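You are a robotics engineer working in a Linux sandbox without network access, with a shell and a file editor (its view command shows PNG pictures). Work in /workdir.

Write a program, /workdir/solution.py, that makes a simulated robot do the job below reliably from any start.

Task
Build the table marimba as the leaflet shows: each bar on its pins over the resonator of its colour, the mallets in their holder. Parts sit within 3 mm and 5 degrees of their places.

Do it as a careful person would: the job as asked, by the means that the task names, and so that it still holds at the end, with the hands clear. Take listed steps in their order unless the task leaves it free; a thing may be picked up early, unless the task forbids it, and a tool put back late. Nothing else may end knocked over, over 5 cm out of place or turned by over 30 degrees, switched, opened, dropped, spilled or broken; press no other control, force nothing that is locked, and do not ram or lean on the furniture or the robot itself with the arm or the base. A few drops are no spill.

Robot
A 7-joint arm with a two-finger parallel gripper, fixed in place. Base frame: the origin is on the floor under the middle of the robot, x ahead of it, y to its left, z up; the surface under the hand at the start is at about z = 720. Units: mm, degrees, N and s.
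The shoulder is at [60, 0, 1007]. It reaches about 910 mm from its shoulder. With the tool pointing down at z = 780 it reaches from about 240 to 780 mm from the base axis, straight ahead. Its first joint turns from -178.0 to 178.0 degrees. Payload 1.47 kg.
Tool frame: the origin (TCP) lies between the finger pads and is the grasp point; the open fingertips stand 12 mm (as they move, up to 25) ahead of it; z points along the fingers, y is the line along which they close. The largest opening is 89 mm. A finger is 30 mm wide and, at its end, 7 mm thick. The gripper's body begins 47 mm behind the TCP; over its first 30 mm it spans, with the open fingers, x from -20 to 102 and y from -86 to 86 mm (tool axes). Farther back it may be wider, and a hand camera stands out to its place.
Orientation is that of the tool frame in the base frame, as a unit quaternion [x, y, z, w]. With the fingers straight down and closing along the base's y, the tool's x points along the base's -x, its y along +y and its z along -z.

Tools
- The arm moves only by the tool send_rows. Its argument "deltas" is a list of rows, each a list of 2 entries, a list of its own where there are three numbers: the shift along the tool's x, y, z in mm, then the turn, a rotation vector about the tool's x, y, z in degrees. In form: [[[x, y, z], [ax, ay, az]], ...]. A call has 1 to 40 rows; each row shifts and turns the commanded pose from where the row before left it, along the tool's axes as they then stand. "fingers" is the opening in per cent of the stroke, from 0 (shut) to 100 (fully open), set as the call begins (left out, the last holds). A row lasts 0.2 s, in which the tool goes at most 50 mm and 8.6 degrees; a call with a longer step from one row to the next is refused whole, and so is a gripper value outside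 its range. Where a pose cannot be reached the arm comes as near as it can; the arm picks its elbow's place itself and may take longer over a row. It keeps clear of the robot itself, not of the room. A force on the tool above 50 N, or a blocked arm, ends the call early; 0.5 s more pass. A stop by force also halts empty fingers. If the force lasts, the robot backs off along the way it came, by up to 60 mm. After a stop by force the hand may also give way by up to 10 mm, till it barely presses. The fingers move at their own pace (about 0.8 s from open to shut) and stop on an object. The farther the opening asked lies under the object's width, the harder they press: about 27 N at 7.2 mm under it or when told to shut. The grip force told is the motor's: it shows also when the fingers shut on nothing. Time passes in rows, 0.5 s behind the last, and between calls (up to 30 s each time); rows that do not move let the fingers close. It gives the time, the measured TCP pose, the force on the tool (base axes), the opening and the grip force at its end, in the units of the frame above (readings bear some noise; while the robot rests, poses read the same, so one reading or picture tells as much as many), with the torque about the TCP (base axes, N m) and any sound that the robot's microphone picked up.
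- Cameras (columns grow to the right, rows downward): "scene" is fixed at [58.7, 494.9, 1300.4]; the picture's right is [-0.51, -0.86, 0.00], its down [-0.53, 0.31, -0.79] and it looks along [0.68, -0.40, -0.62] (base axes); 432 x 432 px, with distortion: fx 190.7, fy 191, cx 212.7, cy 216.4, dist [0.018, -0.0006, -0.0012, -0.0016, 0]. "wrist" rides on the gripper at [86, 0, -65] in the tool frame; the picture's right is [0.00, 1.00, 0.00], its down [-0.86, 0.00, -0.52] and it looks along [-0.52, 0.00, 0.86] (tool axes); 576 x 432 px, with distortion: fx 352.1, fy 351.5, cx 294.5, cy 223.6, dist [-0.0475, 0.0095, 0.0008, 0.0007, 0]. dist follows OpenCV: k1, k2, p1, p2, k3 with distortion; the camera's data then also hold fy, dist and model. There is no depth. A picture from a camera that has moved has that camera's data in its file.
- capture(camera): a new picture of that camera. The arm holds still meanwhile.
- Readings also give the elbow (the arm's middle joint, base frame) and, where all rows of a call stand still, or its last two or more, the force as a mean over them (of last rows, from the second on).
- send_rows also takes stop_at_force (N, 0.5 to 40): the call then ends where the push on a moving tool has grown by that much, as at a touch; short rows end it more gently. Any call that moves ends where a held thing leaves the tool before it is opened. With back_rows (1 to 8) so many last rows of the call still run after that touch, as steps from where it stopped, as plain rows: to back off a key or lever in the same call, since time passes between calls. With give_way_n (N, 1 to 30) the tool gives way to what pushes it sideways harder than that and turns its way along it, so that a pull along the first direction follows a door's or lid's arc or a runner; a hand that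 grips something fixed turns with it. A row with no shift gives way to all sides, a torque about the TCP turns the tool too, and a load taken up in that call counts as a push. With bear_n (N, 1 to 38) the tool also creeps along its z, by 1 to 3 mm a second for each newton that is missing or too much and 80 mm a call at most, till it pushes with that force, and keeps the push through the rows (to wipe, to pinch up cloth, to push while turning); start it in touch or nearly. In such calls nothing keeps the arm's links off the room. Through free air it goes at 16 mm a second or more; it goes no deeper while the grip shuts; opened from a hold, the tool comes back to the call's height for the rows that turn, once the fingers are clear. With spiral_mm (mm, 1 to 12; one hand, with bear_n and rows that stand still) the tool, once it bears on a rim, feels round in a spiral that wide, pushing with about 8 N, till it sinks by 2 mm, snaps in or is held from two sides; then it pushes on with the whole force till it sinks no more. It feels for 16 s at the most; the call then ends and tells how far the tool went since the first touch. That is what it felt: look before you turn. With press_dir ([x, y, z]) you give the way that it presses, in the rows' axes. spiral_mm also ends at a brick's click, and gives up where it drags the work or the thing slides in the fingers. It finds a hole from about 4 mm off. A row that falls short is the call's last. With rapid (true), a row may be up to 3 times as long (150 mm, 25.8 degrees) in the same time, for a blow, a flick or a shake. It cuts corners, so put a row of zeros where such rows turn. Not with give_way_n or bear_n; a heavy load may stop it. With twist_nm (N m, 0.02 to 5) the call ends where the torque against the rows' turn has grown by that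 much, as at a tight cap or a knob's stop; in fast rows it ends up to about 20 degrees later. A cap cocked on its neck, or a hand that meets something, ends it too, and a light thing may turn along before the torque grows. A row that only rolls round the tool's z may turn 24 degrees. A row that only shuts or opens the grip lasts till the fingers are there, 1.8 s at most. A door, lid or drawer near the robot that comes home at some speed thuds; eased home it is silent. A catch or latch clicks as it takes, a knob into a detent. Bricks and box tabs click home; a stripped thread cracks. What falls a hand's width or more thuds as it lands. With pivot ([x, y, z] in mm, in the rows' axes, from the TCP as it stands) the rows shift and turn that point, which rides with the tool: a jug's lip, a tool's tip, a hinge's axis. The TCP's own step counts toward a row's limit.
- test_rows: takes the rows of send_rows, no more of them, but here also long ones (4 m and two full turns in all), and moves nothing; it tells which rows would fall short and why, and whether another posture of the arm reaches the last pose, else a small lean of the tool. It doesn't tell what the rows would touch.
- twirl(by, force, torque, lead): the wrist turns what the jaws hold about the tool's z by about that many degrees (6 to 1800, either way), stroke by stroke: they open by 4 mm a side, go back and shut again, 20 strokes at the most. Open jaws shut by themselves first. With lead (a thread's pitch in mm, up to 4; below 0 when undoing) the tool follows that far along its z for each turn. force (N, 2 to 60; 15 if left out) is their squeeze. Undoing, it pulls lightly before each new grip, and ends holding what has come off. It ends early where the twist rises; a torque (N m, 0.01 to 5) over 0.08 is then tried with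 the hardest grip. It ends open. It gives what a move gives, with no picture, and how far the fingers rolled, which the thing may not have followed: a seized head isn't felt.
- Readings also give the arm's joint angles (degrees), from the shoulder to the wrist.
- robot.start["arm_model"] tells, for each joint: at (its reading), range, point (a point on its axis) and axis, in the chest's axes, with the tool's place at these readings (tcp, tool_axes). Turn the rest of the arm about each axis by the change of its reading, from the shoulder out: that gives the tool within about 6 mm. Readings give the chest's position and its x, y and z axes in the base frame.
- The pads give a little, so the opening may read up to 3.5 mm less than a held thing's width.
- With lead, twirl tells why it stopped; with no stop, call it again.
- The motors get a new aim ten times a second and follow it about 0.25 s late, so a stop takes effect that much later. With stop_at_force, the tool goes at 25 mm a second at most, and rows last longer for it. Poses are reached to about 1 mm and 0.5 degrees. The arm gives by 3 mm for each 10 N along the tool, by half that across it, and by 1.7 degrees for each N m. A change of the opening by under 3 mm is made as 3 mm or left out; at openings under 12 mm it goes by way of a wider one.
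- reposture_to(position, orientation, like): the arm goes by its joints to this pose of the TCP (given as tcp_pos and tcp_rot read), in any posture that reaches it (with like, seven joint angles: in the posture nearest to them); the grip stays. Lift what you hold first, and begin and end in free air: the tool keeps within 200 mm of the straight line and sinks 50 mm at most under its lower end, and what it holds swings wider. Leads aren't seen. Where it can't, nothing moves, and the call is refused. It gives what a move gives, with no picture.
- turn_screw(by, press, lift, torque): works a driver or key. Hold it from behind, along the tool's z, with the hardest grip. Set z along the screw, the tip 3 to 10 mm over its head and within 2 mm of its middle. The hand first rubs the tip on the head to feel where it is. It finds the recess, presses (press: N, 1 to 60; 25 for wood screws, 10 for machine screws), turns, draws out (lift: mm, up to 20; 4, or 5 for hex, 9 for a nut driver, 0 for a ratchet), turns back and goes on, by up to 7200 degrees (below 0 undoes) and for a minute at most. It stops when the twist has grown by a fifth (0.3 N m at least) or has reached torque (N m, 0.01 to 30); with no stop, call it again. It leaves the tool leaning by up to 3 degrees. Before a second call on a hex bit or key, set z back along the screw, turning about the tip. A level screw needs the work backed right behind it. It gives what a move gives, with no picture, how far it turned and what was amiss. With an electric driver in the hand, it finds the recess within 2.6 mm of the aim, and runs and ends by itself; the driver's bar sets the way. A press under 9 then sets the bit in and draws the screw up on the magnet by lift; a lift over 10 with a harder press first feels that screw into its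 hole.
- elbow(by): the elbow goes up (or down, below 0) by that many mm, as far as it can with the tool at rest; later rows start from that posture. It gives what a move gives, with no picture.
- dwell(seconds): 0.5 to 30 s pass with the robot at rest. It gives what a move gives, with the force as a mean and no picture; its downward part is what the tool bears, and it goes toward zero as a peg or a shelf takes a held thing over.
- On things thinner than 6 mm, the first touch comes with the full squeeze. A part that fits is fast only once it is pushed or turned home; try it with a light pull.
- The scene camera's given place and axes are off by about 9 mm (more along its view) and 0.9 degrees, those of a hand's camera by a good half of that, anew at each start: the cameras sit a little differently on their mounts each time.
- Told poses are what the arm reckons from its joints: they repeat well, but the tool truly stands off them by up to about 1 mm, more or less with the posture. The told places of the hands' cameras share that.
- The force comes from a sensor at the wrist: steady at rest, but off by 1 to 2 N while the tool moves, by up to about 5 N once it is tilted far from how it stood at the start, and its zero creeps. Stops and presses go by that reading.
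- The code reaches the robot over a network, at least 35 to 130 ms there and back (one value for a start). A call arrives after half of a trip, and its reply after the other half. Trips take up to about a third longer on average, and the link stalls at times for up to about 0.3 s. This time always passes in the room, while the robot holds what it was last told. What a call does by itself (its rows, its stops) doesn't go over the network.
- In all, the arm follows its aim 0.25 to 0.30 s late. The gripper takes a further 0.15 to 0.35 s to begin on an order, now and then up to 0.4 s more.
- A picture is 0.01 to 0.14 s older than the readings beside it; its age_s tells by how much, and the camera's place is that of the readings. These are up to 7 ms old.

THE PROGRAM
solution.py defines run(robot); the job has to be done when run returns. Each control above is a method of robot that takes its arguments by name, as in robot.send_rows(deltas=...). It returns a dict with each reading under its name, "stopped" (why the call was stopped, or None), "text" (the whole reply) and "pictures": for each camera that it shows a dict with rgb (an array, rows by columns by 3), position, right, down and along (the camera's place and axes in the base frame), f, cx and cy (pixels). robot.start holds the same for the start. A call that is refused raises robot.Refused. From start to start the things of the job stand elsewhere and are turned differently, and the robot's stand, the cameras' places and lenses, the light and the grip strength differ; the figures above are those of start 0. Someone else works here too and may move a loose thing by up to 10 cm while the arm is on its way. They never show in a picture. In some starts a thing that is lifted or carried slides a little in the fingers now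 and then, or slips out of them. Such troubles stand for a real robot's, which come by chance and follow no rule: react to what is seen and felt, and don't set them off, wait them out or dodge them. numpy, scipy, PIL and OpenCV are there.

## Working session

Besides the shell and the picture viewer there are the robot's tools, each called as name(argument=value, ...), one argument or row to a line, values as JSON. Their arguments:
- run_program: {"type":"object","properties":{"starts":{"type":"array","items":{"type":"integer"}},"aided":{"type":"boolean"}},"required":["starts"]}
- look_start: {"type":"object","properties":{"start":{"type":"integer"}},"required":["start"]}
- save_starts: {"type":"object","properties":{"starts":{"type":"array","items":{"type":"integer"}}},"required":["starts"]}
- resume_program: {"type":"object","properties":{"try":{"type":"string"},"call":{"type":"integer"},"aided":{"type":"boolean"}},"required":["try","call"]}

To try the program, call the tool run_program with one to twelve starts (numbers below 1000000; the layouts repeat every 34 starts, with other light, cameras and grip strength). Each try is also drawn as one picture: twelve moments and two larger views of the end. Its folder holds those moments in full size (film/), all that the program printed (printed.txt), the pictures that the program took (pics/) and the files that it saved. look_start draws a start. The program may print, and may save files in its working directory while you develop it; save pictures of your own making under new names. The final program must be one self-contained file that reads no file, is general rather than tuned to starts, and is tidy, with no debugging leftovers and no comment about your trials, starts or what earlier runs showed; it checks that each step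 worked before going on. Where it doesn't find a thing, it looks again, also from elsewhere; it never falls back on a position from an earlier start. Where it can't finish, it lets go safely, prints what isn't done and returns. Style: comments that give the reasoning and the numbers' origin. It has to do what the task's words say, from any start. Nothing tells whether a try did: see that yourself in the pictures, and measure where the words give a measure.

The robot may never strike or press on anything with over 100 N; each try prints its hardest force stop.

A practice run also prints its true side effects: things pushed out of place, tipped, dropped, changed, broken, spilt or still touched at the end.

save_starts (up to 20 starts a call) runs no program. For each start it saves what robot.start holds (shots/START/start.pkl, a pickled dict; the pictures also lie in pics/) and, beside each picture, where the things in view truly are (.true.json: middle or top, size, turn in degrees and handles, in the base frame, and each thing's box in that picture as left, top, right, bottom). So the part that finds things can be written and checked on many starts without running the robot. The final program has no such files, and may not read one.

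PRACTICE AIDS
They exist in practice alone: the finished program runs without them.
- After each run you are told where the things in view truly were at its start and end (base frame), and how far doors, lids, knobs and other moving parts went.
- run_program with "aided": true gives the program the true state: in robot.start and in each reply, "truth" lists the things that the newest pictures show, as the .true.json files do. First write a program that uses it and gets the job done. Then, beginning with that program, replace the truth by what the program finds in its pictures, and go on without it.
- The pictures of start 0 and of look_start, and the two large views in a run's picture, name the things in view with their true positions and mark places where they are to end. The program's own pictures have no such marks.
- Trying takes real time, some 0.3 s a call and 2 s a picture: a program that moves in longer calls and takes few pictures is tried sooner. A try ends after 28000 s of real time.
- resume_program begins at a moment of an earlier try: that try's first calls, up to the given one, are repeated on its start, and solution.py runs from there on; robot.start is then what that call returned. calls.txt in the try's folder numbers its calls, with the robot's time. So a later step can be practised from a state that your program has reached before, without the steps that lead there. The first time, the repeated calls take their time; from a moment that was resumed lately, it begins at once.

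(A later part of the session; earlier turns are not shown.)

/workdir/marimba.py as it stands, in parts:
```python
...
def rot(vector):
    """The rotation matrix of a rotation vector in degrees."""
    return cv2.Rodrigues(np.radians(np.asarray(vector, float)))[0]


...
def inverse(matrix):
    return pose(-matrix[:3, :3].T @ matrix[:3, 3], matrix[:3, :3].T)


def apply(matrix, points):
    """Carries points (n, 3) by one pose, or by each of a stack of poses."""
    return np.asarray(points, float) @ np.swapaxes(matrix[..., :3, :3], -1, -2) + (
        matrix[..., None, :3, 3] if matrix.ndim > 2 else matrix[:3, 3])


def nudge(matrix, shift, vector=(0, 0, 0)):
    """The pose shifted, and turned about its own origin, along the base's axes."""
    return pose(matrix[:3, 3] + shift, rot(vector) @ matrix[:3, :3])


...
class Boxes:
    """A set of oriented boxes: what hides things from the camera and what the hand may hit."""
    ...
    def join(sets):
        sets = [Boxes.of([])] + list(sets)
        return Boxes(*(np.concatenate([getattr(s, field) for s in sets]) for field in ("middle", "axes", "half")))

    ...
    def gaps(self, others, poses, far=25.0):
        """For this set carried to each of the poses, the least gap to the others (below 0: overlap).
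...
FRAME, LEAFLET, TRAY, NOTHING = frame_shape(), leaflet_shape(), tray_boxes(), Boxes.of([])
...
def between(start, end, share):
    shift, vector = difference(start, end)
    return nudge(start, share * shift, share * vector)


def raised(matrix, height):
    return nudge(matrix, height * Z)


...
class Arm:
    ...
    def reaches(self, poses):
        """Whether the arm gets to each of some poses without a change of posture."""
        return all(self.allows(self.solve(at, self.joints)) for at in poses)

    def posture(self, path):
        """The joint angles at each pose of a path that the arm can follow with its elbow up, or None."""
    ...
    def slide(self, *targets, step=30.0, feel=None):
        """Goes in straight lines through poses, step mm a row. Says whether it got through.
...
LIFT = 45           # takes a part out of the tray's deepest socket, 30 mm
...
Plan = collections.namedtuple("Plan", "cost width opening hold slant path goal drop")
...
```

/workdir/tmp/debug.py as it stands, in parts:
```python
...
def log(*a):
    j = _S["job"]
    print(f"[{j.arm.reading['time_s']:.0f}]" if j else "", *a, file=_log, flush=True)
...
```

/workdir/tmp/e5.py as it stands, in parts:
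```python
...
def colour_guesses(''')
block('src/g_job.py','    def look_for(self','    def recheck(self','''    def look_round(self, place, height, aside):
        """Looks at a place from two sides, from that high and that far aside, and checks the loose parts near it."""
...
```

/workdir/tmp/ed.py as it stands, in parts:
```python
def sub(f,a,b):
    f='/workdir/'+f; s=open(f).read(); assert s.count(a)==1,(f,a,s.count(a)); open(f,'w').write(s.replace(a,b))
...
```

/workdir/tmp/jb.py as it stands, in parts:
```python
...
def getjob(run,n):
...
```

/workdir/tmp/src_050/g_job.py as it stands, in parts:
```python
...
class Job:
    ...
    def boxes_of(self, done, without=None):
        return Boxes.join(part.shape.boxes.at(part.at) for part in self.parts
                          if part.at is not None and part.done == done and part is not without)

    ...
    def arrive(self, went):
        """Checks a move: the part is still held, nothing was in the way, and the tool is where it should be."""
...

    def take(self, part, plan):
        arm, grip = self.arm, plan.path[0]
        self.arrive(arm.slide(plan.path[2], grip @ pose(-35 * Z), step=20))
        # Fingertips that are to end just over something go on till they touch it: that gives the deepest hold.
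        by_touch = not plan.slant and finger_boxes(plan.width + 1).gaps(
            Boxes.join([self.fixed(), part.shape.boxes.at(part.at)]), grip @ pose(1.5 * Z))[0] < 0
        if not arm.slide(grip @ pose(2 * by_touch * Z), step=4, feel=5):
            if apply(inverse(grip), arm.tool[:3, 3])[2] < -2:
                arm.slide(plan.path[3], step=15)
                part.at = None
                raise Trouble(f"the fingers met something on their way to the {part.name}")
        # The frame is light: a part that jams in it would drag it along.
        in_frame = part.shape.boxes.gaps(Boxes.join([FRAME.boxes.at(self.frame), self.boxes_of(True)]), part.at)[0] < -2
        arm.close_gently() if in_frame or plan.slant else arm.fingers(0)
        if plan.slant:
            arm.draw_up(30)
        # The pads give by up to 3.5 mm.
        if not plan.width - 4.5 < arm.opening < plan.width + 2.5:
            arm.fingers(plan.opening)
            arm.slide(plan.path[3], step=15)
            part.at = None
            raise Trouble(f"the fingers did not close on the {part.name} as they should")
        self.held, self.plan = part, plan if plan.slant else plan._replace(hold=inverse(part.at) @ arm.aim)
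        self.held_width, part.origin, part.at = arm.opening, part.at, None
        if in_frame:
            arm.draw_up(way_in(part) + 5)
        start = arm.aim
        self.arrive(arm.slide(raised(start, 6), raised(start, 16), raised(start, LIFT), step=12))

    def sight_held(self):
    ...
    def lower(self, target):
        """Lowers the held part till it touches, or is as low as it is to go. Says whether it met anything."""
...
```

View /workdir/tmp/o.png

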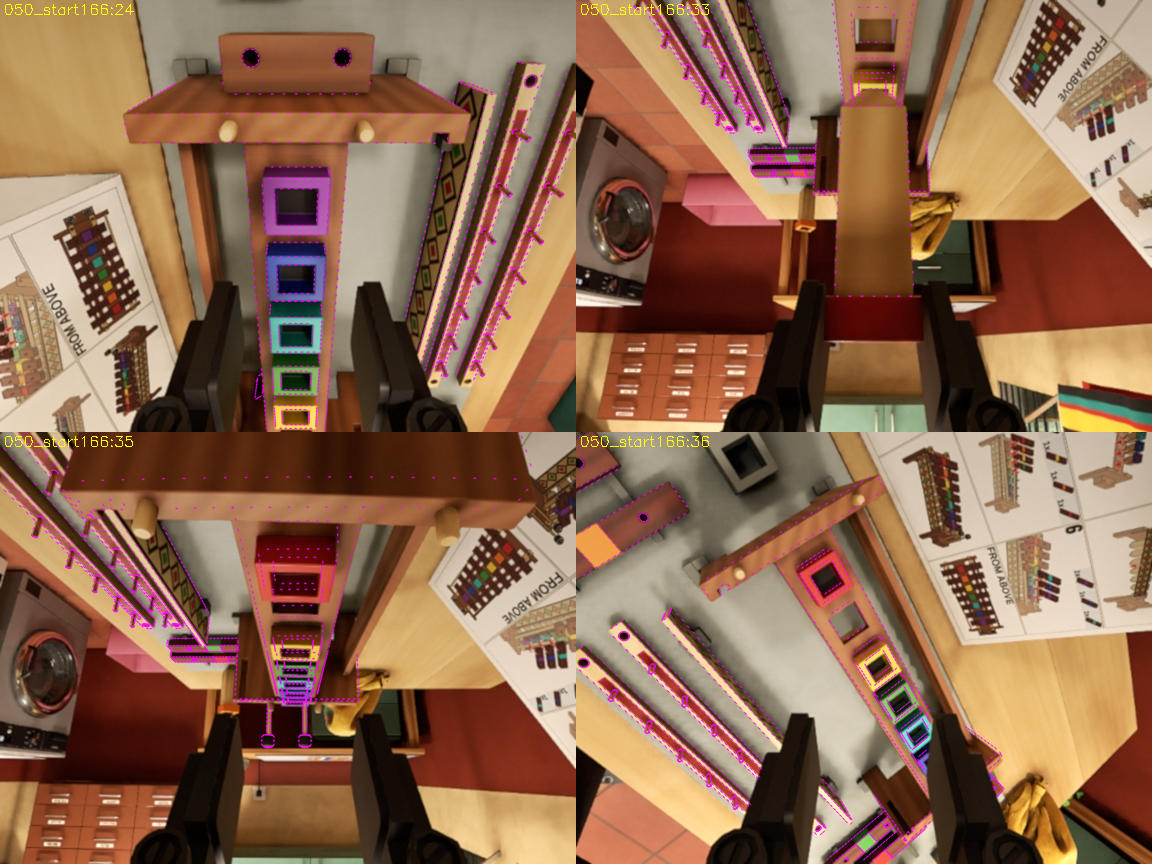

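```bash
cd /workdir; export OMP_NUM_THREADS=1 OPENBLAS_NUM_THREADS=1; grep -v "swing" runs/050_start166/log.txt | awk '{t=substr($1,2)+0} t>=211 && t<=239' | cut -c1-150; sed -n 87,135p src/b_shapes.py; python tmp/mv.py 1 2 050_start166:25 050_start166:-25 050_start166:34 050_start166:26
```

```text
[211]   pic 24 lag [-0.53 -0.34 -0.24  0.07  0.03 -0.05] q [-10.  12.  -2. 106.   0.  62.  77.]
[211]   sits purple resonator 1 edges 0.94 n 58 [-0.06 -0.14  0.    0.01  0.   -0.08]
[211] RED RESONATOR [603. 193. 745.] cost 1.9 w26/40 tilt 12/12 drop 0 final False hold [-23.62   0.   -69.77]
[218]   pic 25 lag [-0.07  0.52  0.22 -0.06 -0.12  0.16] q [ 24.  59.   1.  46.  -5.  86. -19.]
[218]   located; missing ['orange resonator']
[218]   approach: moved [-0.56 -0.09 -0.    0.    0.    0.01]
[226]   took: width 25.9 27.7 F [0.0, 0.1, -2.4]
[231]   pic 26 lag [ 0.05  0.44 -0.1   0.07  0.19  0.1 ] q [60. 53.  2. 64. -1. 75.  5.]
[231]   held: change [-0.08 -0.08 -0.54  0.01  0.11  0.  ] edges 0.82 paint 1.00 n 81
[236]   lowered [0.33 0.47 1.15 0.17 0.16 0.07] F [-0.3, 0.2, 0.4] T [-0.03, -0.03, 0.0]
[239]   pic 27 lag [ 0.19  0.59 -0.15  0.21  0.12  0.09] q [60. 51.  3. 63. -1. 78.  5.]
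[239]   located; missing ['orange resonator']
[239] RED RESONATOR [316. 495. 736.] cost 2.0 w26/40 tilt 8/8 drop 0 final False hold [-18.93   0.   -55.16]
def frame_shape():
    shape = Shape(7)
    for side in (1, -1):
        inner, outer = side * 165.2, side * 178.8
        shape.boxes.append((-77.7, 77.7, *sorted((inner, outer)), 47, WALL_TOP))
        shape.loft([oblong(-77.7, 77.7, *sorted((inner, outer)), z) for z in (WALL_TOP, 47)], (True, False))
        slot = [(SLOT_X + dx, y, WALL_TOP) for dx, y in ((-3.8, inner), (-3.8, side * 170), (3.8, side * 170),
                                                         (3.8, inner))]
        for start, end in zip(slot, slot[1:]):
            shape.line(start, end)
        for x in (1, -1):
            shape.boxes.append((*sorted((x * 50, x * 78)), *sorted((inner, outer)), TRAY_TOP, 47))
            dowel = x * (RAIL_X + RAIL_SLOPE * side * 172)
            shape.boxes.append((dowel - 3.5, dowel + 3.5, side * 172 - 3.5, side * 172 + 3.5, WALL_TOP, DOWEL_TOP))
            shape.line((x * 24.95, 0, RACK_TOP), (x * 24.95, inner, RACK_TOP), Z, x * X)
        shape.loop(circle(4.5, HOLDER_TOP, side * HOLDER_X, HOLDER_Y))
        shape.paint("mahogany", (-55, -15, 15, 70), [side * 172], [WALL_TOP])
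        shape.paint("grey", (-30, 0), (side * 40, side * 90), [TRAY_TOP])
    for hole in range(-3, 4):
        shape.loop(square(13.6, RACK_TOP, hole * PITCH))
        shape.paint("mahogany", (-19, 19), [hole * PITCH], [RACK_TOP])
    shape.paint("mahogany", [0], np.arange(-2.5, 3) * PITCH, [RACK_TOP])
    shape.boxes += [(-25, 25, -165, 165, RACK_TOP - 7, RACK_TOP), (55, 63, -165, 165, 81, 100)]
    shape.block(-39.8, 39.8, -208, -178.8, 52, HOLDER_TOP)
    return shape.done()


def tray_boxes():
    """The table and the kit's tray, which holds the frame in corner blocks, about the frame's origin."""
    spans = [(-330, 480, -700, 700, -60, 0), (-230, 110, -450, 440, -10, TRAY_TOP),
             (-7, 37, 218, 427, 0, 39), (-7, 37, -392, -238, 0, 39), (-70, 30, -443, -417, 0, 39)]     # stands
    for x in (-88, -173):
        spans += [(x - 4, x + 4, 217, 425, 0, 16), (x - 4, x + 4, -394, -238, 0, 16)]    # ribs under the bars
    for x, y in itertools.product((1, -1), repeat=2):
        spans.append((*sorted((x * 64, x * 86)), *sorted((y * 164, y * 187)), 0, 19))    # corner blocks
        spans.append((*sorted((-124 + x * 3.5, -124 + x * 10)), y * 125 - 16, y * 125 + 6, 0, 24))  # panel's clips
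    return Boxes.of(spans)


COLLAR, TAPER = 13.5, 16.0


def resonator_shape(colour):
    """A square tube with a blunt point; the origin is in the middle of the collar's top, whose edges are bevelled."""
    length = 105 - 8 * COLOURS.index(colour)
    shape = Shape(4.5)
    shape.loft([square(15.7, 0), square(15.7, -COLLAR)])
    shape.loft([square(13, -COLLAR), square(13, TAPER - length), square(4, -length)], (False, True))
    shape.loop(square(10.25, 0))
```

View /workdir/tmp/o.png

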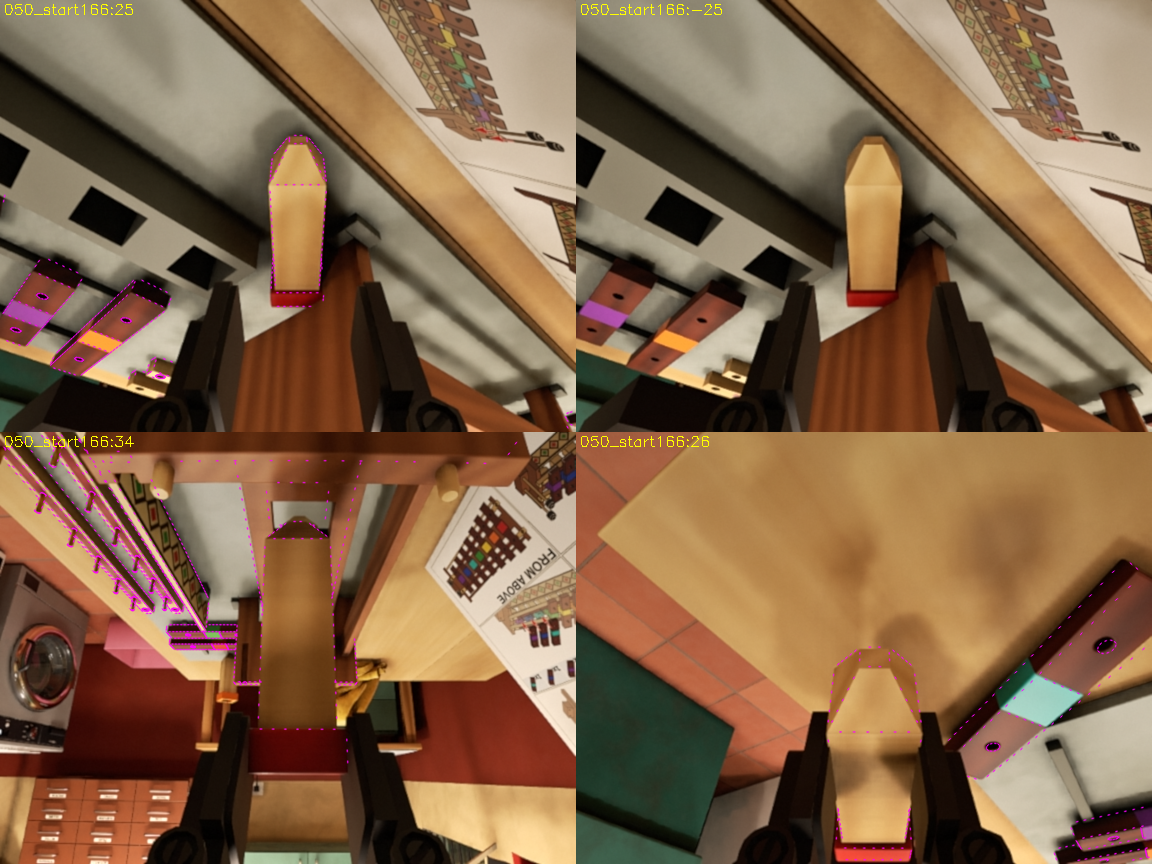

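```bash
cd /workdir; export OMP_NUM_THREADS=1 OPENBLAS_NUM_THREADS=1; grep -c "FRAME . \[0. 0. 0.\]" runs/04[479]_*/log.txt runs/050_*/log.txt | grep -v ":0"; cd tmp; cat > e1.py <<'E'
from ed import *
sub('src/g_job.py','''    def take(self, part, plan):
''','''    def sidestep(self):
        """The level shift that a part just taken needs before it can rise: under the frame, it would lift that."""
        start, rises = raised(self.arm.aim, 3), range(0, 131, 10)
        carried = self.held.shape.boxes.at(inverse(self.plan.hold))
        if carried.gaps(FRAME.boxes.at(self.frame), [raised(start, up) for up in rises]).min() > 1:
            return 0 * Z
        load, things, shifts = self.load(), self.things(), [(-np.inf, 0 * Z)]
        for far, heading in [(0, 0)] + list(itertools.product((6, 12, 20, 30, 45, 65), range(0, 360, 20))):
            aside = nudge(start, far * rot(heading * Z) @ X)
            path = [between(start, aside, share) for share in (0.25, 0.5, 0.75)] + [raised(aside, up) for up in rises]
            merit = min(load.gaps(things, path).min(), 2.5) - far / 100
            if merit > shifts[-1][0] and self.arm.reaches([aside, raised(aside, LIFT)]):
                shifts.append((merit, aside[:3, 3] - start[:3, 3]))
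        return shifts[-1][1]

    def take(self, part, plan):
''')
sub('src/g_job.py','''        start = arm.aim
        self.arrive(arm.slide(raised(start, 6), raised(start, 16), raised(start, LIFT), step=12))
''','''        start, shift = arm.aim, 0 * Z if in_frame else self.sidestep()
        if shift.any():
            self.arrive(arm.slide(raised(start, 3), nudge(start, shift + 3 * Z), step=4))
            start = nudge(start, shift)
        self.arrive(arm.slide(raised(start, 6), raised(start, 16), raised(start, LIFT), step=12))
''')
E
python e1.py; cd ..; ./mk.sh; cd tmp; cat > t1.py <<'E'
from jb import *
import os,time
# every pick of the recent runs: would it have hooked the frame, and what sidestep comes out?
for run in sorted(glob.glob('/workdir/runs/04[479]_*')+glob.glob('/workdir/runs/050_*')):
    name=os.path.basename(run);L=open(run+'/log.txt').read().split('\n')
    j=None;pic=None
    for l in L:
        m=re.search(r'pic (\d+) ',l)
        if m: pic=int(m.group(1))
        m=re.match(r'\[\d+\] ([A-Z ]+) \[.*w(\d+)/',l)
        if m: who=m.group(1).lower();width=int(m.group(2))
        if 'took:' in l:
            st=pickle.load(open(f'{run}/p{pic:03}.pkl','rb'))
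            if j is None: j=getjob(name,10)[0]
            j.frame=st['frame'];pool=list(j.parts)
            for n,at,done in st['parts']:
                q=[a for a in pool if a.name==n][0];pool.remove(q);q.at,q.done=at,done
            c=[q for q in j.parts if q.name==who and not q.done and q.at is not None]
            if not c: continue
            part=min(c,key=lambda q:np.linalg.norm((q.at@st['hold'])[:3,3]-st['aim'][:3,3]))
            fr=FRAME.boxes.at(j.frame)
            g0=part.shape.boxes.gaps(Boxes.join([fr,j.boxes_of(True)]),part.at)[0]
            g=part.shape.boxes.gaps(fr,[raised(part.at,u) for u in range(3,134,10)]).min()
            if g0>=-2 and g<1:
                at=part.at;j.held=part;j.plan=Plan(0,width,width,st['hold'],None,None,None,0);j.arm.aim=at@st['hold'];part.at=None
                q=j.arm.posture([j.arm.aim]);j.arm.reading=dict(j.arm.reading);j.arm.reading['grip_width']=width
                if q is not None: j.arm.reading['joint angles']=q[0]
                t=time.time();s=j.sidestep()
                after=part.shape.boxes.gaps(fr,[raised(nudge(at,s),u) for u in range(3,134,10)]).min()
                print(name,pic,who,apply(inverse(j.frame),at[:3,3]).round(),f'{g0:.1f} {g:.1f} ->',s.round(),f'{after:.1f} {time.time()-t:.1f}s');j.held=None
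E
python t1.py
```

```text
runs/044_start127/log.txt:1
runs/044_start135/log.txt:1
runs/047_start137/log.txt:1
runs/047_start144/log.txt:1
runs/049_start154/log.txt:1
runs/050_start162/log.txt:1
runs/050_start166/log.txt:6
044_start129 28 red resonator [-20. 193.  26.] 3.6 -1.5 -> [-9.  8.  0.] 6.2 0.2s
044_start132 28 red resonator [ 28. 178.  26.] 0.2 -12.4 -> [10. 17.  0.] 4.9 0.2s
047_start137 44 panel [-94.  -2.  30.] -0.9 -0.8 -> [-1. -6.  0.] 0.2 0.4s
050_start163 29 red resonator [-21. 194.  25.] 3.0 -1.3 -> [-9.  8.  0.] 6.4 0.2s
050_start166 25 red resonator [ 28. 178.  26.] 0.7 -12.4 -> [10. 17.  0.] 4.9 0.2s
```

```bash
cd /workdir && grep -n "sidestep" -r src/ && sed -n "$(grep -n 'def sidestep' src/g_job.py | cut -d: -f1),+45p" src/g_job.py
```

```text
src/g_job.py:407:    def sidestep(self):
src/g_job.py:448:        start, shift = arm.aim, 0 * Z if in_frame else self.sidestep()
    def sidestep(self):
        """The level shift that a part just taken needs before it can rise: under the frame, it would lift that."""
        start, rises = raised(self.arm.aim, 3), range(0, 131, 10)
        carried = self.held.shape.boxes.at(inverse(self.plan.hold))
        if carried.gaps(FRAME.boxes.at(self.frame), [raised(start, up) for up in rises]).min() > 1:
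            return 0 * Z
        load, things, shifts = self.load(), self.things(), [(-np.inf, 0 * Z)]
        for far, heading in [(0, 0)] + list(itertools.product((6, 12, 20, 30, 45, 65), range(0, 360, 20))):
            aside = nudge(start, far * rot(heading * Z) @ X)
            path = [between(start, aside, share) for share in (0.25, 0.5, 0.75)] + [raised(aside, up) for up in rises]
            merit = min(load.gaps(things, path).min(), 2.5) - far / 100
            if merit > shifts[-1][0] and self.arm.reaches([aside, raised(aside, LIFT)]):
                shifts.append((merit, aside[:3, 3] - start[:3, 3]))
        return shifts[-1][1]

    def take(self, part, plan):
        arm, grip = self.arm, plan.path[0]
        self.arrive(arm.slide(plan.path[2], grip @ pose(-35 * Z), step=20))
        # Fingertips that are to end just over something go on till they touch it: that gives the deepest hold.
        by_touch = not plan.slant and finger_boxes(plan.width + 1).gaps(
            Boxes.join([self.fixed(), part.shape.boxes.at(part.at)]), grip @ pose(1.5 * Z))[0] < 0
        if not arm.slide(grip @ pose(2 * by_touch * Z), step=4, feel=5):
            if apply(inverse(grip), arm.tool[:3, 3])[2] < -2:
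                arm.slide(plan.path[3], step=15)
                part.at = None
                raise Trouble(f"the fingers met something on their way to the {part.name}")
        # The frame is light: a part that jams in it would drag it along.
        in_frame = part.shape.boxes.gaps(Boxes.join([FRAME.boxes.at(self.frame), self.boxes_of(True)]), part.at)[0] < -2
        arm.close_gently() if in_frame or plan.slant else arm.fingers(0)
        if plan.slant:
            arm.draw_up(30)
        # The pads give by up to 3.5 mm.
        if not plan.width - 4.5 < arm.opening < plan.width + 2.5:
            arm.fingers(plan.opening)
            arm.slide(plan.path[3], step=15)
            part.at = None
            raise Trouble(f"the fingers did not close on the {part.name} as they should")
        self.held, self.plan = part, plan if plan.slant else plan._replace(hold=inverse(part.at) @ arm.aim)
        self.held_width, part.origin, part.at = arm.opening, part.at, None
        if in_frame:
            arm.draw_up(way_in(part) + 5)
        start, shift = arm.aim, 0 * Z if in_frame else self.sidestep()
        if shift.any():
            self.arrive(arm.slide(raised(start, 3), nudge(start, shift + 3 * Z), step=4))
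            start = nudge(start, shift)
        self.arrive(arm.slide(raised(start, 6), raised(start, 16), raised(start, LIFT), step=12))
```

```bash
cd /workdir && sed -n "$(grep -n 'def take' src/g_job.py | head -1 | cut -d: -f1),+90p" src/g_job.py; cat build.sh mk.sh; diff -r src tmp/src_050
```

```text
    def take(self, part, plan):
        arm, grip = self.arm, plan.path[0]
        self.arrive(arm.slide(plan.path[2], grip @ pose(-35 * Z), step=20))
        # Fingertips that are to end just over something go on till they touch it: that gives the deepest hold.
        by_touch = not plan.slant and finger_boxes(plan.width + 1).gaps(
            Boxes.join([self.fixed(), part.shape.boxes.at(part.at)]), grip @ pose(1.5 * Z))[0] < 0
        if not arm.slide(grip @ pose(2 * by_touch * Z), step=4, feel=5):
            if apply(inverse(grip), arm.tool[:3, 3])[2] < -2:
                arm.slide(plan.path[3], step=15)
                part.at = None
                raise Trouble(f"the fingers met something on their way to the {part.name}")
        # The frame is light: a part that jams in it would drag it along.
        in_frame = part.shape.boxes.gaps(Boxes.join([FRAME.boxes.at(self.frame), self.boxes_of(True)]), part.at)[0] < -2
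        arm.close_gently() if in_frame or plan.slant else arm.fingers(0)
        if plan.slant:
            arm.draw_up(30)
        # The pads give by up to 3.5 mm.
        if not plan.width - 4.5 < arm.opening < plan.width + 2.5:
            arm.fingers(plan.opening)
            arm.slide(plan.path[3], step=15)
            part.at = None
            raise Trouble(f"the fingers did not close on the {part.name} as they should")
        self.held, self.plan = part, plan if plan.slant else plan._replace(hold=inverse(part.at) @ arm.aim)
        self.held_width, part.origin, part.at = arm.opening, part.at, None
        if in_frame:
            arm.draw_up(way_in(part) + 5)
        start, shift = arm.aim, 0 * Z if in_frame else self.sidestep()
        if shift.any():
            self.arrive(arm.slide(raised(start, 3), nudge(start, shift + 3 * Z), step=4))
            start = nudge(start, shift)
        self.arrive(arm.slide(raised(start, 6), raised(start, 16), raised(start, LIFT), step=12))

    def sight_held(self):
        """Looks at the held part and notes how it is held. Gives the picture."""
        part, picture = self.held, self.look()
        guess, things, axes = picture.tool @ inverse(self.plan.hold), self.things(), picture.tool[:3, :3]
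        pad = picture.tool @ pose(14 * Z)

        def fitted(start, reaches, play, bonus=0.0):
            at = fit(part.shape, start, [picture], things, reaches, play, axes)
            return Match(part.shape, at, [picture], things, within=1.2).edges + bonus, at

        # One picture leaves depth and pitch vague, so unless it clearly says otherwise the part is as it was taken.
        firm = (0.4, 0.5, 0.4, 0.3, 0.3, 0.3)
        sliding = (6, 1, 6, 1, 8, 1)        # between flat pads it can only slide, and turn about their axis
        if part.kind == "mallet":           # a round head turns every way, but cannot slide far and still be held
            firm, sliding = (1.5, 0.5, 0.1, 3, 3, 1), (3, 0.5, 1, 8, 8, 1)
        if part.kind == "panel":            # edge on, it shows nothing of a shift along it; its weight draws it down
            firm, sliding = (0.1, 0.5, 6, 0.3, 0.1, 0.3), (0.1, 1, 6, 1, 8, 1)
        reaches = (12, 9) + WIDE if part.kind in ("mallet", "panel") else (6,) + WIDE[2:]
        fits = [fitted(guess, reaches, firm, 0.07), fitted(guess, (12, 9) + WIDE, sliding)]
        if max(score for score, _ in fits) < 0.75 and part.kind != "panel":
            slips = spread_over(lattice(range(-12, 13, 3), [0], range(-15, 10, 3)),
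                                [rot(by * Y) for by in np.arange(-40, 41, 2.5)])
            search = Search(part.shape, [picture], NOTHING, guess[2, 3])
            fits += [fitted(at, WIDE, sliding) for at in search.best(pad @ slips @ inverse(pad) @ guess, (0.7,) * 6)[0]]
        score, at = max(fits, key=lambda pair: pair[0])
        if part.kind == "panel":            # so the pads' middle is taken to stay where it was along it
            at = at @ pose((apply(inverse(at), pad[:3, 3]) - apply(inverse(guess), pad[:3, 3])) * X)
        if score > 0.55:
            self.plan = self.plan._replace(hold=inverse(at) @ picture.tool)
        return picture

    def replanned(self, places):
        """The Plan to bring the part to one of its Places as it is now held, or None."""
        grip = Grips(self.plan.width, self.plan.hold[None], np.zeros(1))
        plan = self.planner(self.held).choose(None, [grip], places)
        return plan and self.plan._replace(goal=plan.goal, drop=plan.drop)

    def line_up(self, places):
        """Holds the part over its goal and checks that by sight. Gives the tool's pose with the part in its goal."""
        part = self.held
        # A part that is being stood up may have swung in the fingers: it gets a first look well above the frame.
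        stood_up = places.final and part.kind in ("resonator", "mallet") and angle(part.origin[:3, 2], Z) > 30
        high = [raised(self.plan.goal, up) @ self.plan.hold for up in (0, places.rise + 80)]
        for higher in (80 * (stood_up and self.arm.posture(high) is not None), 0, 0, 0, 0, 0):
            before = self.plan
            self.travel(raised(before.goal, places.rise + higher) @ before.hold, before.goal @ before.hold)
            picture = self.sight_held()
            far, turned = apart(before.hold, self.plan.hold)
            if far > 3 or turned > 3:       # it has slid: the fingers may need other room now
                # Edge on, the panel does not show its new hold well enough for its slots. It has to be taken anew.
                plan = None if part.kind == "panel" else self.replanned(places)
                if plan is None:
                    raise Trouble(f"the {part.name} has slid too far in the fingers")
                self.plan = plan
            elif not higher:
                if places.final:
                    self.track_frame([picture])
                    self.plan = self.plan._replace(goal=self.seat_near(part, self.plan.goal))
                return self.plan.goal @ self.plan.hold
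#!/bin/bash
cd /workdir; cat src/[a-z]_*.py > ${1:-marimba.py}
#!/bin/bash
cd /workdir; ./build.sh; cat marimba.py tmp/debug.py > solution.py; python -m pyflakes marimba.py 2>/dev/null; python -c "import marimba"
diff -r src/g_job.py tmp/src_050/g_job.py
407,421d406
<     def sidestep(self):
<         """The level shift that a part just taken needs before it can rise: under the frame, it would lift that."""
<         start, rises = raised(self.arm.aim, 3), range(0, 131, 10)
<         carried = self.held.shape.boxes.at(inverse(self.plan.hold))
<         if carried.gaps(FRAME.boxes.at(self.frame), [raised(start, up) for up in rises]).min() > 1:
<             return 0 * Z
<         load, things, shifts = self.load(), self.things(), [(-np.inf, 0 * Z)]
<         for far, heading in [(0, 0)] + list(itertools.product((6, 12, 20, 30, 45, 65), range(0, 360, 20))):
<             aside = nudge(start, far * rot(heading * Z) @ X)
<             path = [between(start, aside, share) for share in (0.25, 0.5, 0.75)] + [raised(aside, up) for up in rises]
<             merit = min(load.gaps(things, path).min(), 2.5) - far / 100
<             if merit > shifts[-1][0] and self.arm.reaches([aside, raised(aside, LIFT)]):
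<                 shifts.append((merit, aside[:3, 3] - start[:3, 3]))
<         return shifts[-1][1]
< 
448,451c433
<         start, shift = arm.aim, 0 * Z if in_frame else self.sidestep()
<         if shift.any():
<             self.arrive(arm.slide(raised(start, 3), nudge(start, shift + 3 * Z), step=4))
<             start = nudge(start, shift)
---
>         start = arm.aim
```

```bash
cd /workdir && export OMP_NUM_THREADS=1 OPENBLAS_NUM_THREADS=1 && sed -i 's/start, shift = arm.aim, 0 \* Z if in_frame else self.sidestep()/start, shift = arm.aim, 0 * Z if in_frame or plan.slant else self.sidestep()/' src/g_job.py && ./build.sh marimba.py && python tmp/lint.py && ./mk.sh && grep -n "sidestep" solution.py && cat tmp/debug.py | head -60
```

```text
unused run
{'Rotation', 'itertools', 'np', 'collections', 'cv2'}
1878:    def sidestep(self):
1919:        start, shift = arm.aim, 0 * Z if in_frame or plan.slant else self.sidestep()


# ---- debugging
import time as _time, pickle as _pickle, traceback as _tb
np.set_printoptions(precision=2, suppress=True, linewidth=200)
_log = open("log.txt", "w")
_S = dict(n=0, job=None, t=_time.process_time())
def log(*a):
    j = _S["job"]
    print(f"[{j.arm.reading['time_s']:.0f}]" if j else "", *a, file=_log, flush=True)
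def _wrap(cls, name, after):
    f = getattr(cls, name)
    def g(self, *a, **k):
        try:
            r = f(self, *a, **k)
        except Trouble as e:
            log("  !", name, e); raise
        after(self, r, *a, **k)
        return r
    setattr(cls, name, g)
def _d(a, b): return np.concatenate(difference(a, b))
def _init(self, r, *a): _S["job"] = self
_wrap(Job, "__init__", _init)
def _look(self, p):
    _S["n"] += 1
    st = dict(rgb=cv2.imencode(".png", p.rgb.astype(np.uint8))[1], told=p.told, focal=p.focal, centre=p.centre, dist=p.dist, opening=self.arm.opening, E=self.mount_error, mount=self.arm.mount, miss=self.arm.miss,
              aim=self.arm.aim, frame=self.frame, leaflet=self.leaflet, parts=[(q.name, q.at, q.done) for q in self.parts], held=self.held and self.held.name, hold=self.plan and self.plan.hold, goal=self.plan and self.plan.goal)
    _pickle.dump(st, open(f"p{_S['n']:03}.pkl", "wb"))
    log("  pic", _S["n"], "lag", _d(self.arm.aim, p.tool), "q", self.arm.joints.round())
_wrap(Job, "look", _look)
_wrap(Job, "find_the_frame", lambda s, r: log("frame", s.frame[:3, 3], rot_vector(s.frame[:3, :3]), "E", _d(np.eye(4), s.mount_error), "leaflet", s.leaflet is not None and s.leaflet[:3, 3]))
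_wrap(Job, "locate", lambda s, r, *a: log("  located; missing", [p.name for p in s.missing()]))
def _prep(s, r, part):
    p = r[0]
    if p is None: return log(part.name.upper(), part.at[:3, 3].round(), "NO PLAN")
    log(part.name.upper(), part.at[:3, 3].round(), f"cost {p.cost:.1f} w{p.width:.0f}/{p.opening:.0f}{(p.slant is not None) * chr(83)} tilt {tilts(p.path[0]):.0f}/{tilts(p.goal @ p.hold):.0f} drop {p.drop:.0f} final {r[1].final}", "hold", p.hold[:3, 3])
_wrap(Job, "prepare", _prep)
_wrap(Job, "approach", lambda s, r, part: log("  approach: moved", _d(s.arm.aim, r[0].path[3])))
_wrap(Job, "take", lambda s, r, *a: log("  took: width", s.arm.opening, s.arm.reading["grasp_force"], "F", s.arm.reading["force"]))
def _send(s, r, rows, **k):
    _S["sends"] = _S.get("sends", 0) + 1
    if r and "by as much as was asked" not in r: log("  stop:", r[:18] if "by as much as was asked" in r else r[:150], "F", s.reading["force"], "T", s.reading["torque"], "w", s.opening)
    t = s.reading["text"]
    for w in ("sound", "heard", "short"):
        if w in t and not r: log("  text:", t[max(0, t.index(w) - 60):t.index(w) + 100].replace("\n", " "))
_wrap(Arm, "send", _send)
def _swing(s, r, target, joints, splits=2):
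    if not r or splits < 2 or abs(s.joints - joints).max() > 25: log("  swing", splits, r, s.reading["stopped"], joints.round(), s.joints.round())
_wrap(Arm, "swing", _swing)
_wrap(Job, "lower", lambda s, r, target: log("  lowered", _d(target, s.arm.tool), "F", s.arm.reading["force"], "T", s.arm.reading["torque"]))
_wrap(Arm, "press", lambda s, r, t, *a, **k: log("  PRESS", a, k, s.tool[:3, 3], "F", s.reading["force"]))
_wrap(Job, "work_in", lambda s, r, target, search: r or log("  NOT IN", _d(target, s.arm.tool)))
_si = Job.start_in
def _start(self, target, depth):
    n = _S.get("sends", 0); r = _si(self, target, depth)
    log("  start_in" if _S["sends"] - n == 1 else "  RUBBED", depth, _S["sends"] - n - 1, r is not None and _d(target, r), "W", self.arm.wrench.ravel())
    return r
Job.start_in = _start
_sh = Job.sight_held
def _sight(self):
```

```bash
cd /workdir && export OMP_NUM_THREADS=1 OPENBLAS_NUM_THREADS=1 && grep -n sidestep tmp/debug.py; sed -i 's/^_wrap(Job, "take", /_wrap(Job, "sidestep", lambda s, r: r.any() and log("  SIDESTEP", r))\n_wrap(Job, "take", /' tmp/debug.py && ./mk.sh && grep -n SIDESTEP solution.py
```

```text
2259:_wrap(Job, "sidestep", lambda s, r: r.any() and log("  SIDESTEP", r))
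```

run_program(
  starts=[200,197,234],
)

```text
start 200: the program ran to its end; ended at 819 s after 473 calls; force stops 0; side effects: none; picture: runs/051_start200/film.png
truly, at the start (base frame, mm): red resonator middle [640.0, 230.0, 743.0], turned -45.0 degrees; red marimba bar middle [443.0, -300.0, 742.0], turned -90.0 degrees; orange resonator middle [444.0, -386.0, 777.0], turned -31.0 degrees; orange marimba bar middle [443.0, 255.0, 742.0], turned -90.0 degrees; yellow resonator middle [590.0, 420.0, 773.0], turned -90.0 degrees; yellow marimba bar middle [509.0, 432.0, 735.0], turned 8.0 degrees; green resonator middle [348.0, -361.0, 769.0], turned 81.0 degrees; green marimba bar middle [443.0, -245.0, 742.0], turned -90.0 degrees; teal resonator middle [641.0, 328.0, 765.0], turned -43.0 degrees; teal marimba bar middle [404.0, 490.0, 731.0], turned 124.0 degrees; blue resonator middle [590.0, -300.0, 761.0], turned -90.0 degrees; blue marimba bar middle [660.0, -334.0, 735.0], turned -169.0 degrees; purple resonator middle [659.0, 388.0, 757.0], turned -164.0 degrees; purple marimba bar middle [443.0, 310.0, 742.0], turned -90.0 degrees; inlaid front panel middle [451.0, 10.0, 753.0], turned -90.0 degrees; pin rail middle [407.0, 10.0, 745.0], turned -90.0 degrees
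truly, at the end (base frame, mm): red resonator middle [576.0, 150.0, 805.0], turned 0.0 degrees; red marimba bar middle [577.0, 150.0, 870.0], turned -90.0 degrees; orange resonator middle [576.0, 104.0, 809.0], turned 90.0 degrees; orange marimba bar middle [576.0, 105.0, 870.0], turned -90.0 degrees; yellow marimba bar middle [576.0, 60.0, 870.0], turned -90.0 degrees; green resonator middle [576.0, 14.0, 817.0], turned 180.0 degrees; green marimba bar middle [576.0, 15.0, 870.0], turned -90.0 degrees; teal resonator middle [575.0, -31.0, 821.0], turned 180.0 degrees; teal marimba bar middle [576.0, -30.0, 870.0], turned -90.0 degrees; blue resonator middle [575.0, -75.0, 825.0], turned 180.0 degrees; blue marimba bar middle [576.0, -75.0, 870.0], turned -90.0 degrees; purple resonator middle [576.0, -121.0, 829.0], turned 90.0 degrees; purple marimba bar middle [575.0, -120.0, 870.0], turned -90.0 degrees; inlaid front panel middle [510.0, 15.0, 820.0], turned -90.0 degrees; pin rail middle [616.0, 14.0, 866.0], turned -94.0 degrees; marimba mallet middle [550.0, -180.0, 857.0], turned -31.0 degrees
teal bar: the teal bar slipped out of the fingers
The marimba is built.

start 197: the program ran to its end; ended at 736 s after 431 calls; force stops 0; side effects: none; picture: runs/051_start197/film.png
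truly, at the start (base frame, mm): red resonator middle [507.0, 209.0, 748.0], turned 1.0 degrees; red marimba bar middle [343.0, -300.0, 742.0], turned -90.0 degrees; orange resonator middle [542.0, -250.0, 777.0], turned -129.0 degrees; orange marimba bar middle [343.0, 255.0, 742.0], turned -90.0 degrees; yellow resonator middle [568.0, 431.0, 773.0], turned 172.0 degrees; yellow marimba bar middle [335.0, 490.0, 726.0], turned -101.0 degrees; green resonator middle [449.0, -365.0, 769.0], turned 43.0 degrees; green marimba bar middle [343.0, -245.0, 742.0], turned -90.0 degrees; teal resonator middle [553.0, 284.0, 765.0], turned -7.0 degrees; teal marimba bar middle [343.0, 420.0, 742.0], turned -90.0 degrees; blue resonator middle [534.0, -325.0, 761.0], turned -179.0 degrees; blue marimba bar middle [343.0, -355.0, 742.0], turned -90.0 degrees; purple resonator middle [490.0, 365.0, 757.0], turned -90.0 degrees; purple marimba bar middle [292.0, 345.0, 742.0], turned -110.0 degrees; inlaid front panel middle [351.0, 10.0, 753.0], turned -90.0 degrees; pin rail middle [307.0, 10.0, 745.0], turned -90.0 degrees
truly, at the end (base frame, mm): red marimba bar middle [476.0, 150.0, 870.0], turned -90.0 degrees; orange marimba bar middle [475.0, 105.0, 870.0], turned -90.0 degrees; yellow resonator middle [475.0, 60.0, 813.0], turned -180.0 degrees; yellow marimba bar middle [475.0, 61.0, 870.0], turned -90.0 degrees; green resonator middle [475.0, 15.0, 817.0], turned 90.0 degrees; green marimba bar middle [476.0, 16.0, 870.0], turned -90.0 degrees; teal resonator middle [475.0, -30.0, 821.0], turned -90.0 degrees; teal marimba bar middle [476.0, -30.0, 870.0], turned -90.0 degrees; blue resonator middle [475.0, -75.0, 825.0], turned 90.0 degrees; blue marimba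 bar middle [467.0, -184.0, 813.0], turned 90.0 degrees; purple resonator middle [475.0, -120.0, 829.0], turned -180.0 degrees; purple marimba bar middle [476.0, -120.0, 870.0], turned 90.0 degrees; inlaid front panel middle [410.0, 15.0, 820.0], turned -90.0 degrees; pin rail middle [516.0, 16.0, 866.0], turned -93.0 degrees; marimba mallet middle [490.0, -415.0, 808.0], turned -90.0 degrees; pin rail middle [435.0, 16.0, 866.0], turned -87.0 degrees
blue bar: the blue bar slipped out of the fingers
blue bar: the hand finds no room to take the blue bar
blue bar: the hand finds no room to take the blue bar
blue bar: the hand finds no room to take the blue bar
blue bar: the hand finds no room to take the blue bar
blue bar: the hand finds no room to take the blue bar
blue bar: the hand finds no room to take the blue bar
Stopped: a step of the leaflet could not be finished
Not done: blue bar, mallet, mallet

start 234: the program ran to its end; ended at 752 s after 446 calls; force stops 0; side effects: none; picture: runs/051_start234/film.png
truly, at the start (base frame, mm): red resonator middle [640.0, 230.0, 743.0], turned -45.0 degrees; red marimba bar middle [443.0, -300.0, 742.0], turned -90.0 degrees; orange resonator middle [444.0, -386.0, 777.0], turned -31.0 degrees; orange marimba bar middle [443.0, 255.0, 742.0], turned -90.0 degrees; yellow resonator middle [590.0, 420.0, 773.0], turned -90.0 degrees; yellow marimba bar middle [509.0, 432.0, 735.0], turned 8.0 degrees; green resonator middle [348.0, -361.0, 769.0], turned 81.0 degrees; green marimba bar middle [443.0, -245.0, 742.0], turned -90.0 degrees; teal resonator middle [641.0, 328.0, 765.0], turned -43.0 degrees; teal marimba bar middle [404.0, 490.0, 731.0], turned 124.0 degrees; blue resonator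 middle [590.0, -300.0, 761.0], turned -90.0 degrees; blue marimba bar middle [660.0, -334.0, 735.0], turned -169.0 degrees; purple resonator middle [659.0, 388.0, 757.0], turned -164.0 degrees; purple marimba bar middle [443.0, 310.0, 742.0], turned -90.0 degrees; inlaid front panel middle [451.0, 10.0, 753.0], turned -90.0 degrees; pin rail middle [407.0, 10.0, 745.0], turned -90.0 degrees
truly, at the end (base frame, mm): red resonator middle [576.0, 149.0, 805.0], turned 1.0 degrees; red marimba bar middle [576.0, 150.0, 870.0], turned -90.0 degrees; orange resonator middle [576.0, 104.0, 809.0], turned 0.0 degrees; orange marimba bar middle [576.0, 104.0, 870.0], turned -90.0 degrees; yellow resonator middle [576.0, 59.0, 813.0], turned 0.0 degrees; yellow marimba bar middle [577.0, 59.0, 870.0], turned -90.0 degrees; green resonator middle [576.0, 15.0, 817.0], turned 180.0 degrees; green marimba bar middle [576.0, 15.0, 870.0], turned -90.0 degrees; teal resonator middle [575.0, -31.0, 821.0], turned 180.0 degrees; teal marimba bar middle [575.0, -31.0, 870.0], turned 90.0 degrees; blue resonator middle [576.0, -76.0, 825.0], turned 180.0 degrees; blue marimba bar middle [576.0, -76.0, 870.0], turned -90.0 degrees; purple resonator middle [575.0, -121.0, 829.0], turned 90.0 degrees; purple marimba bar middle [576.0, -121.0, 870.0], turned -90.0 degrees; inlaid front panel middle [510.0, 15.0, 820.0], turned -90.0 degrees; pin rail middle [536.0, 14.0, 866.0], turned 93.0 degrees
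The marimba is built.
```

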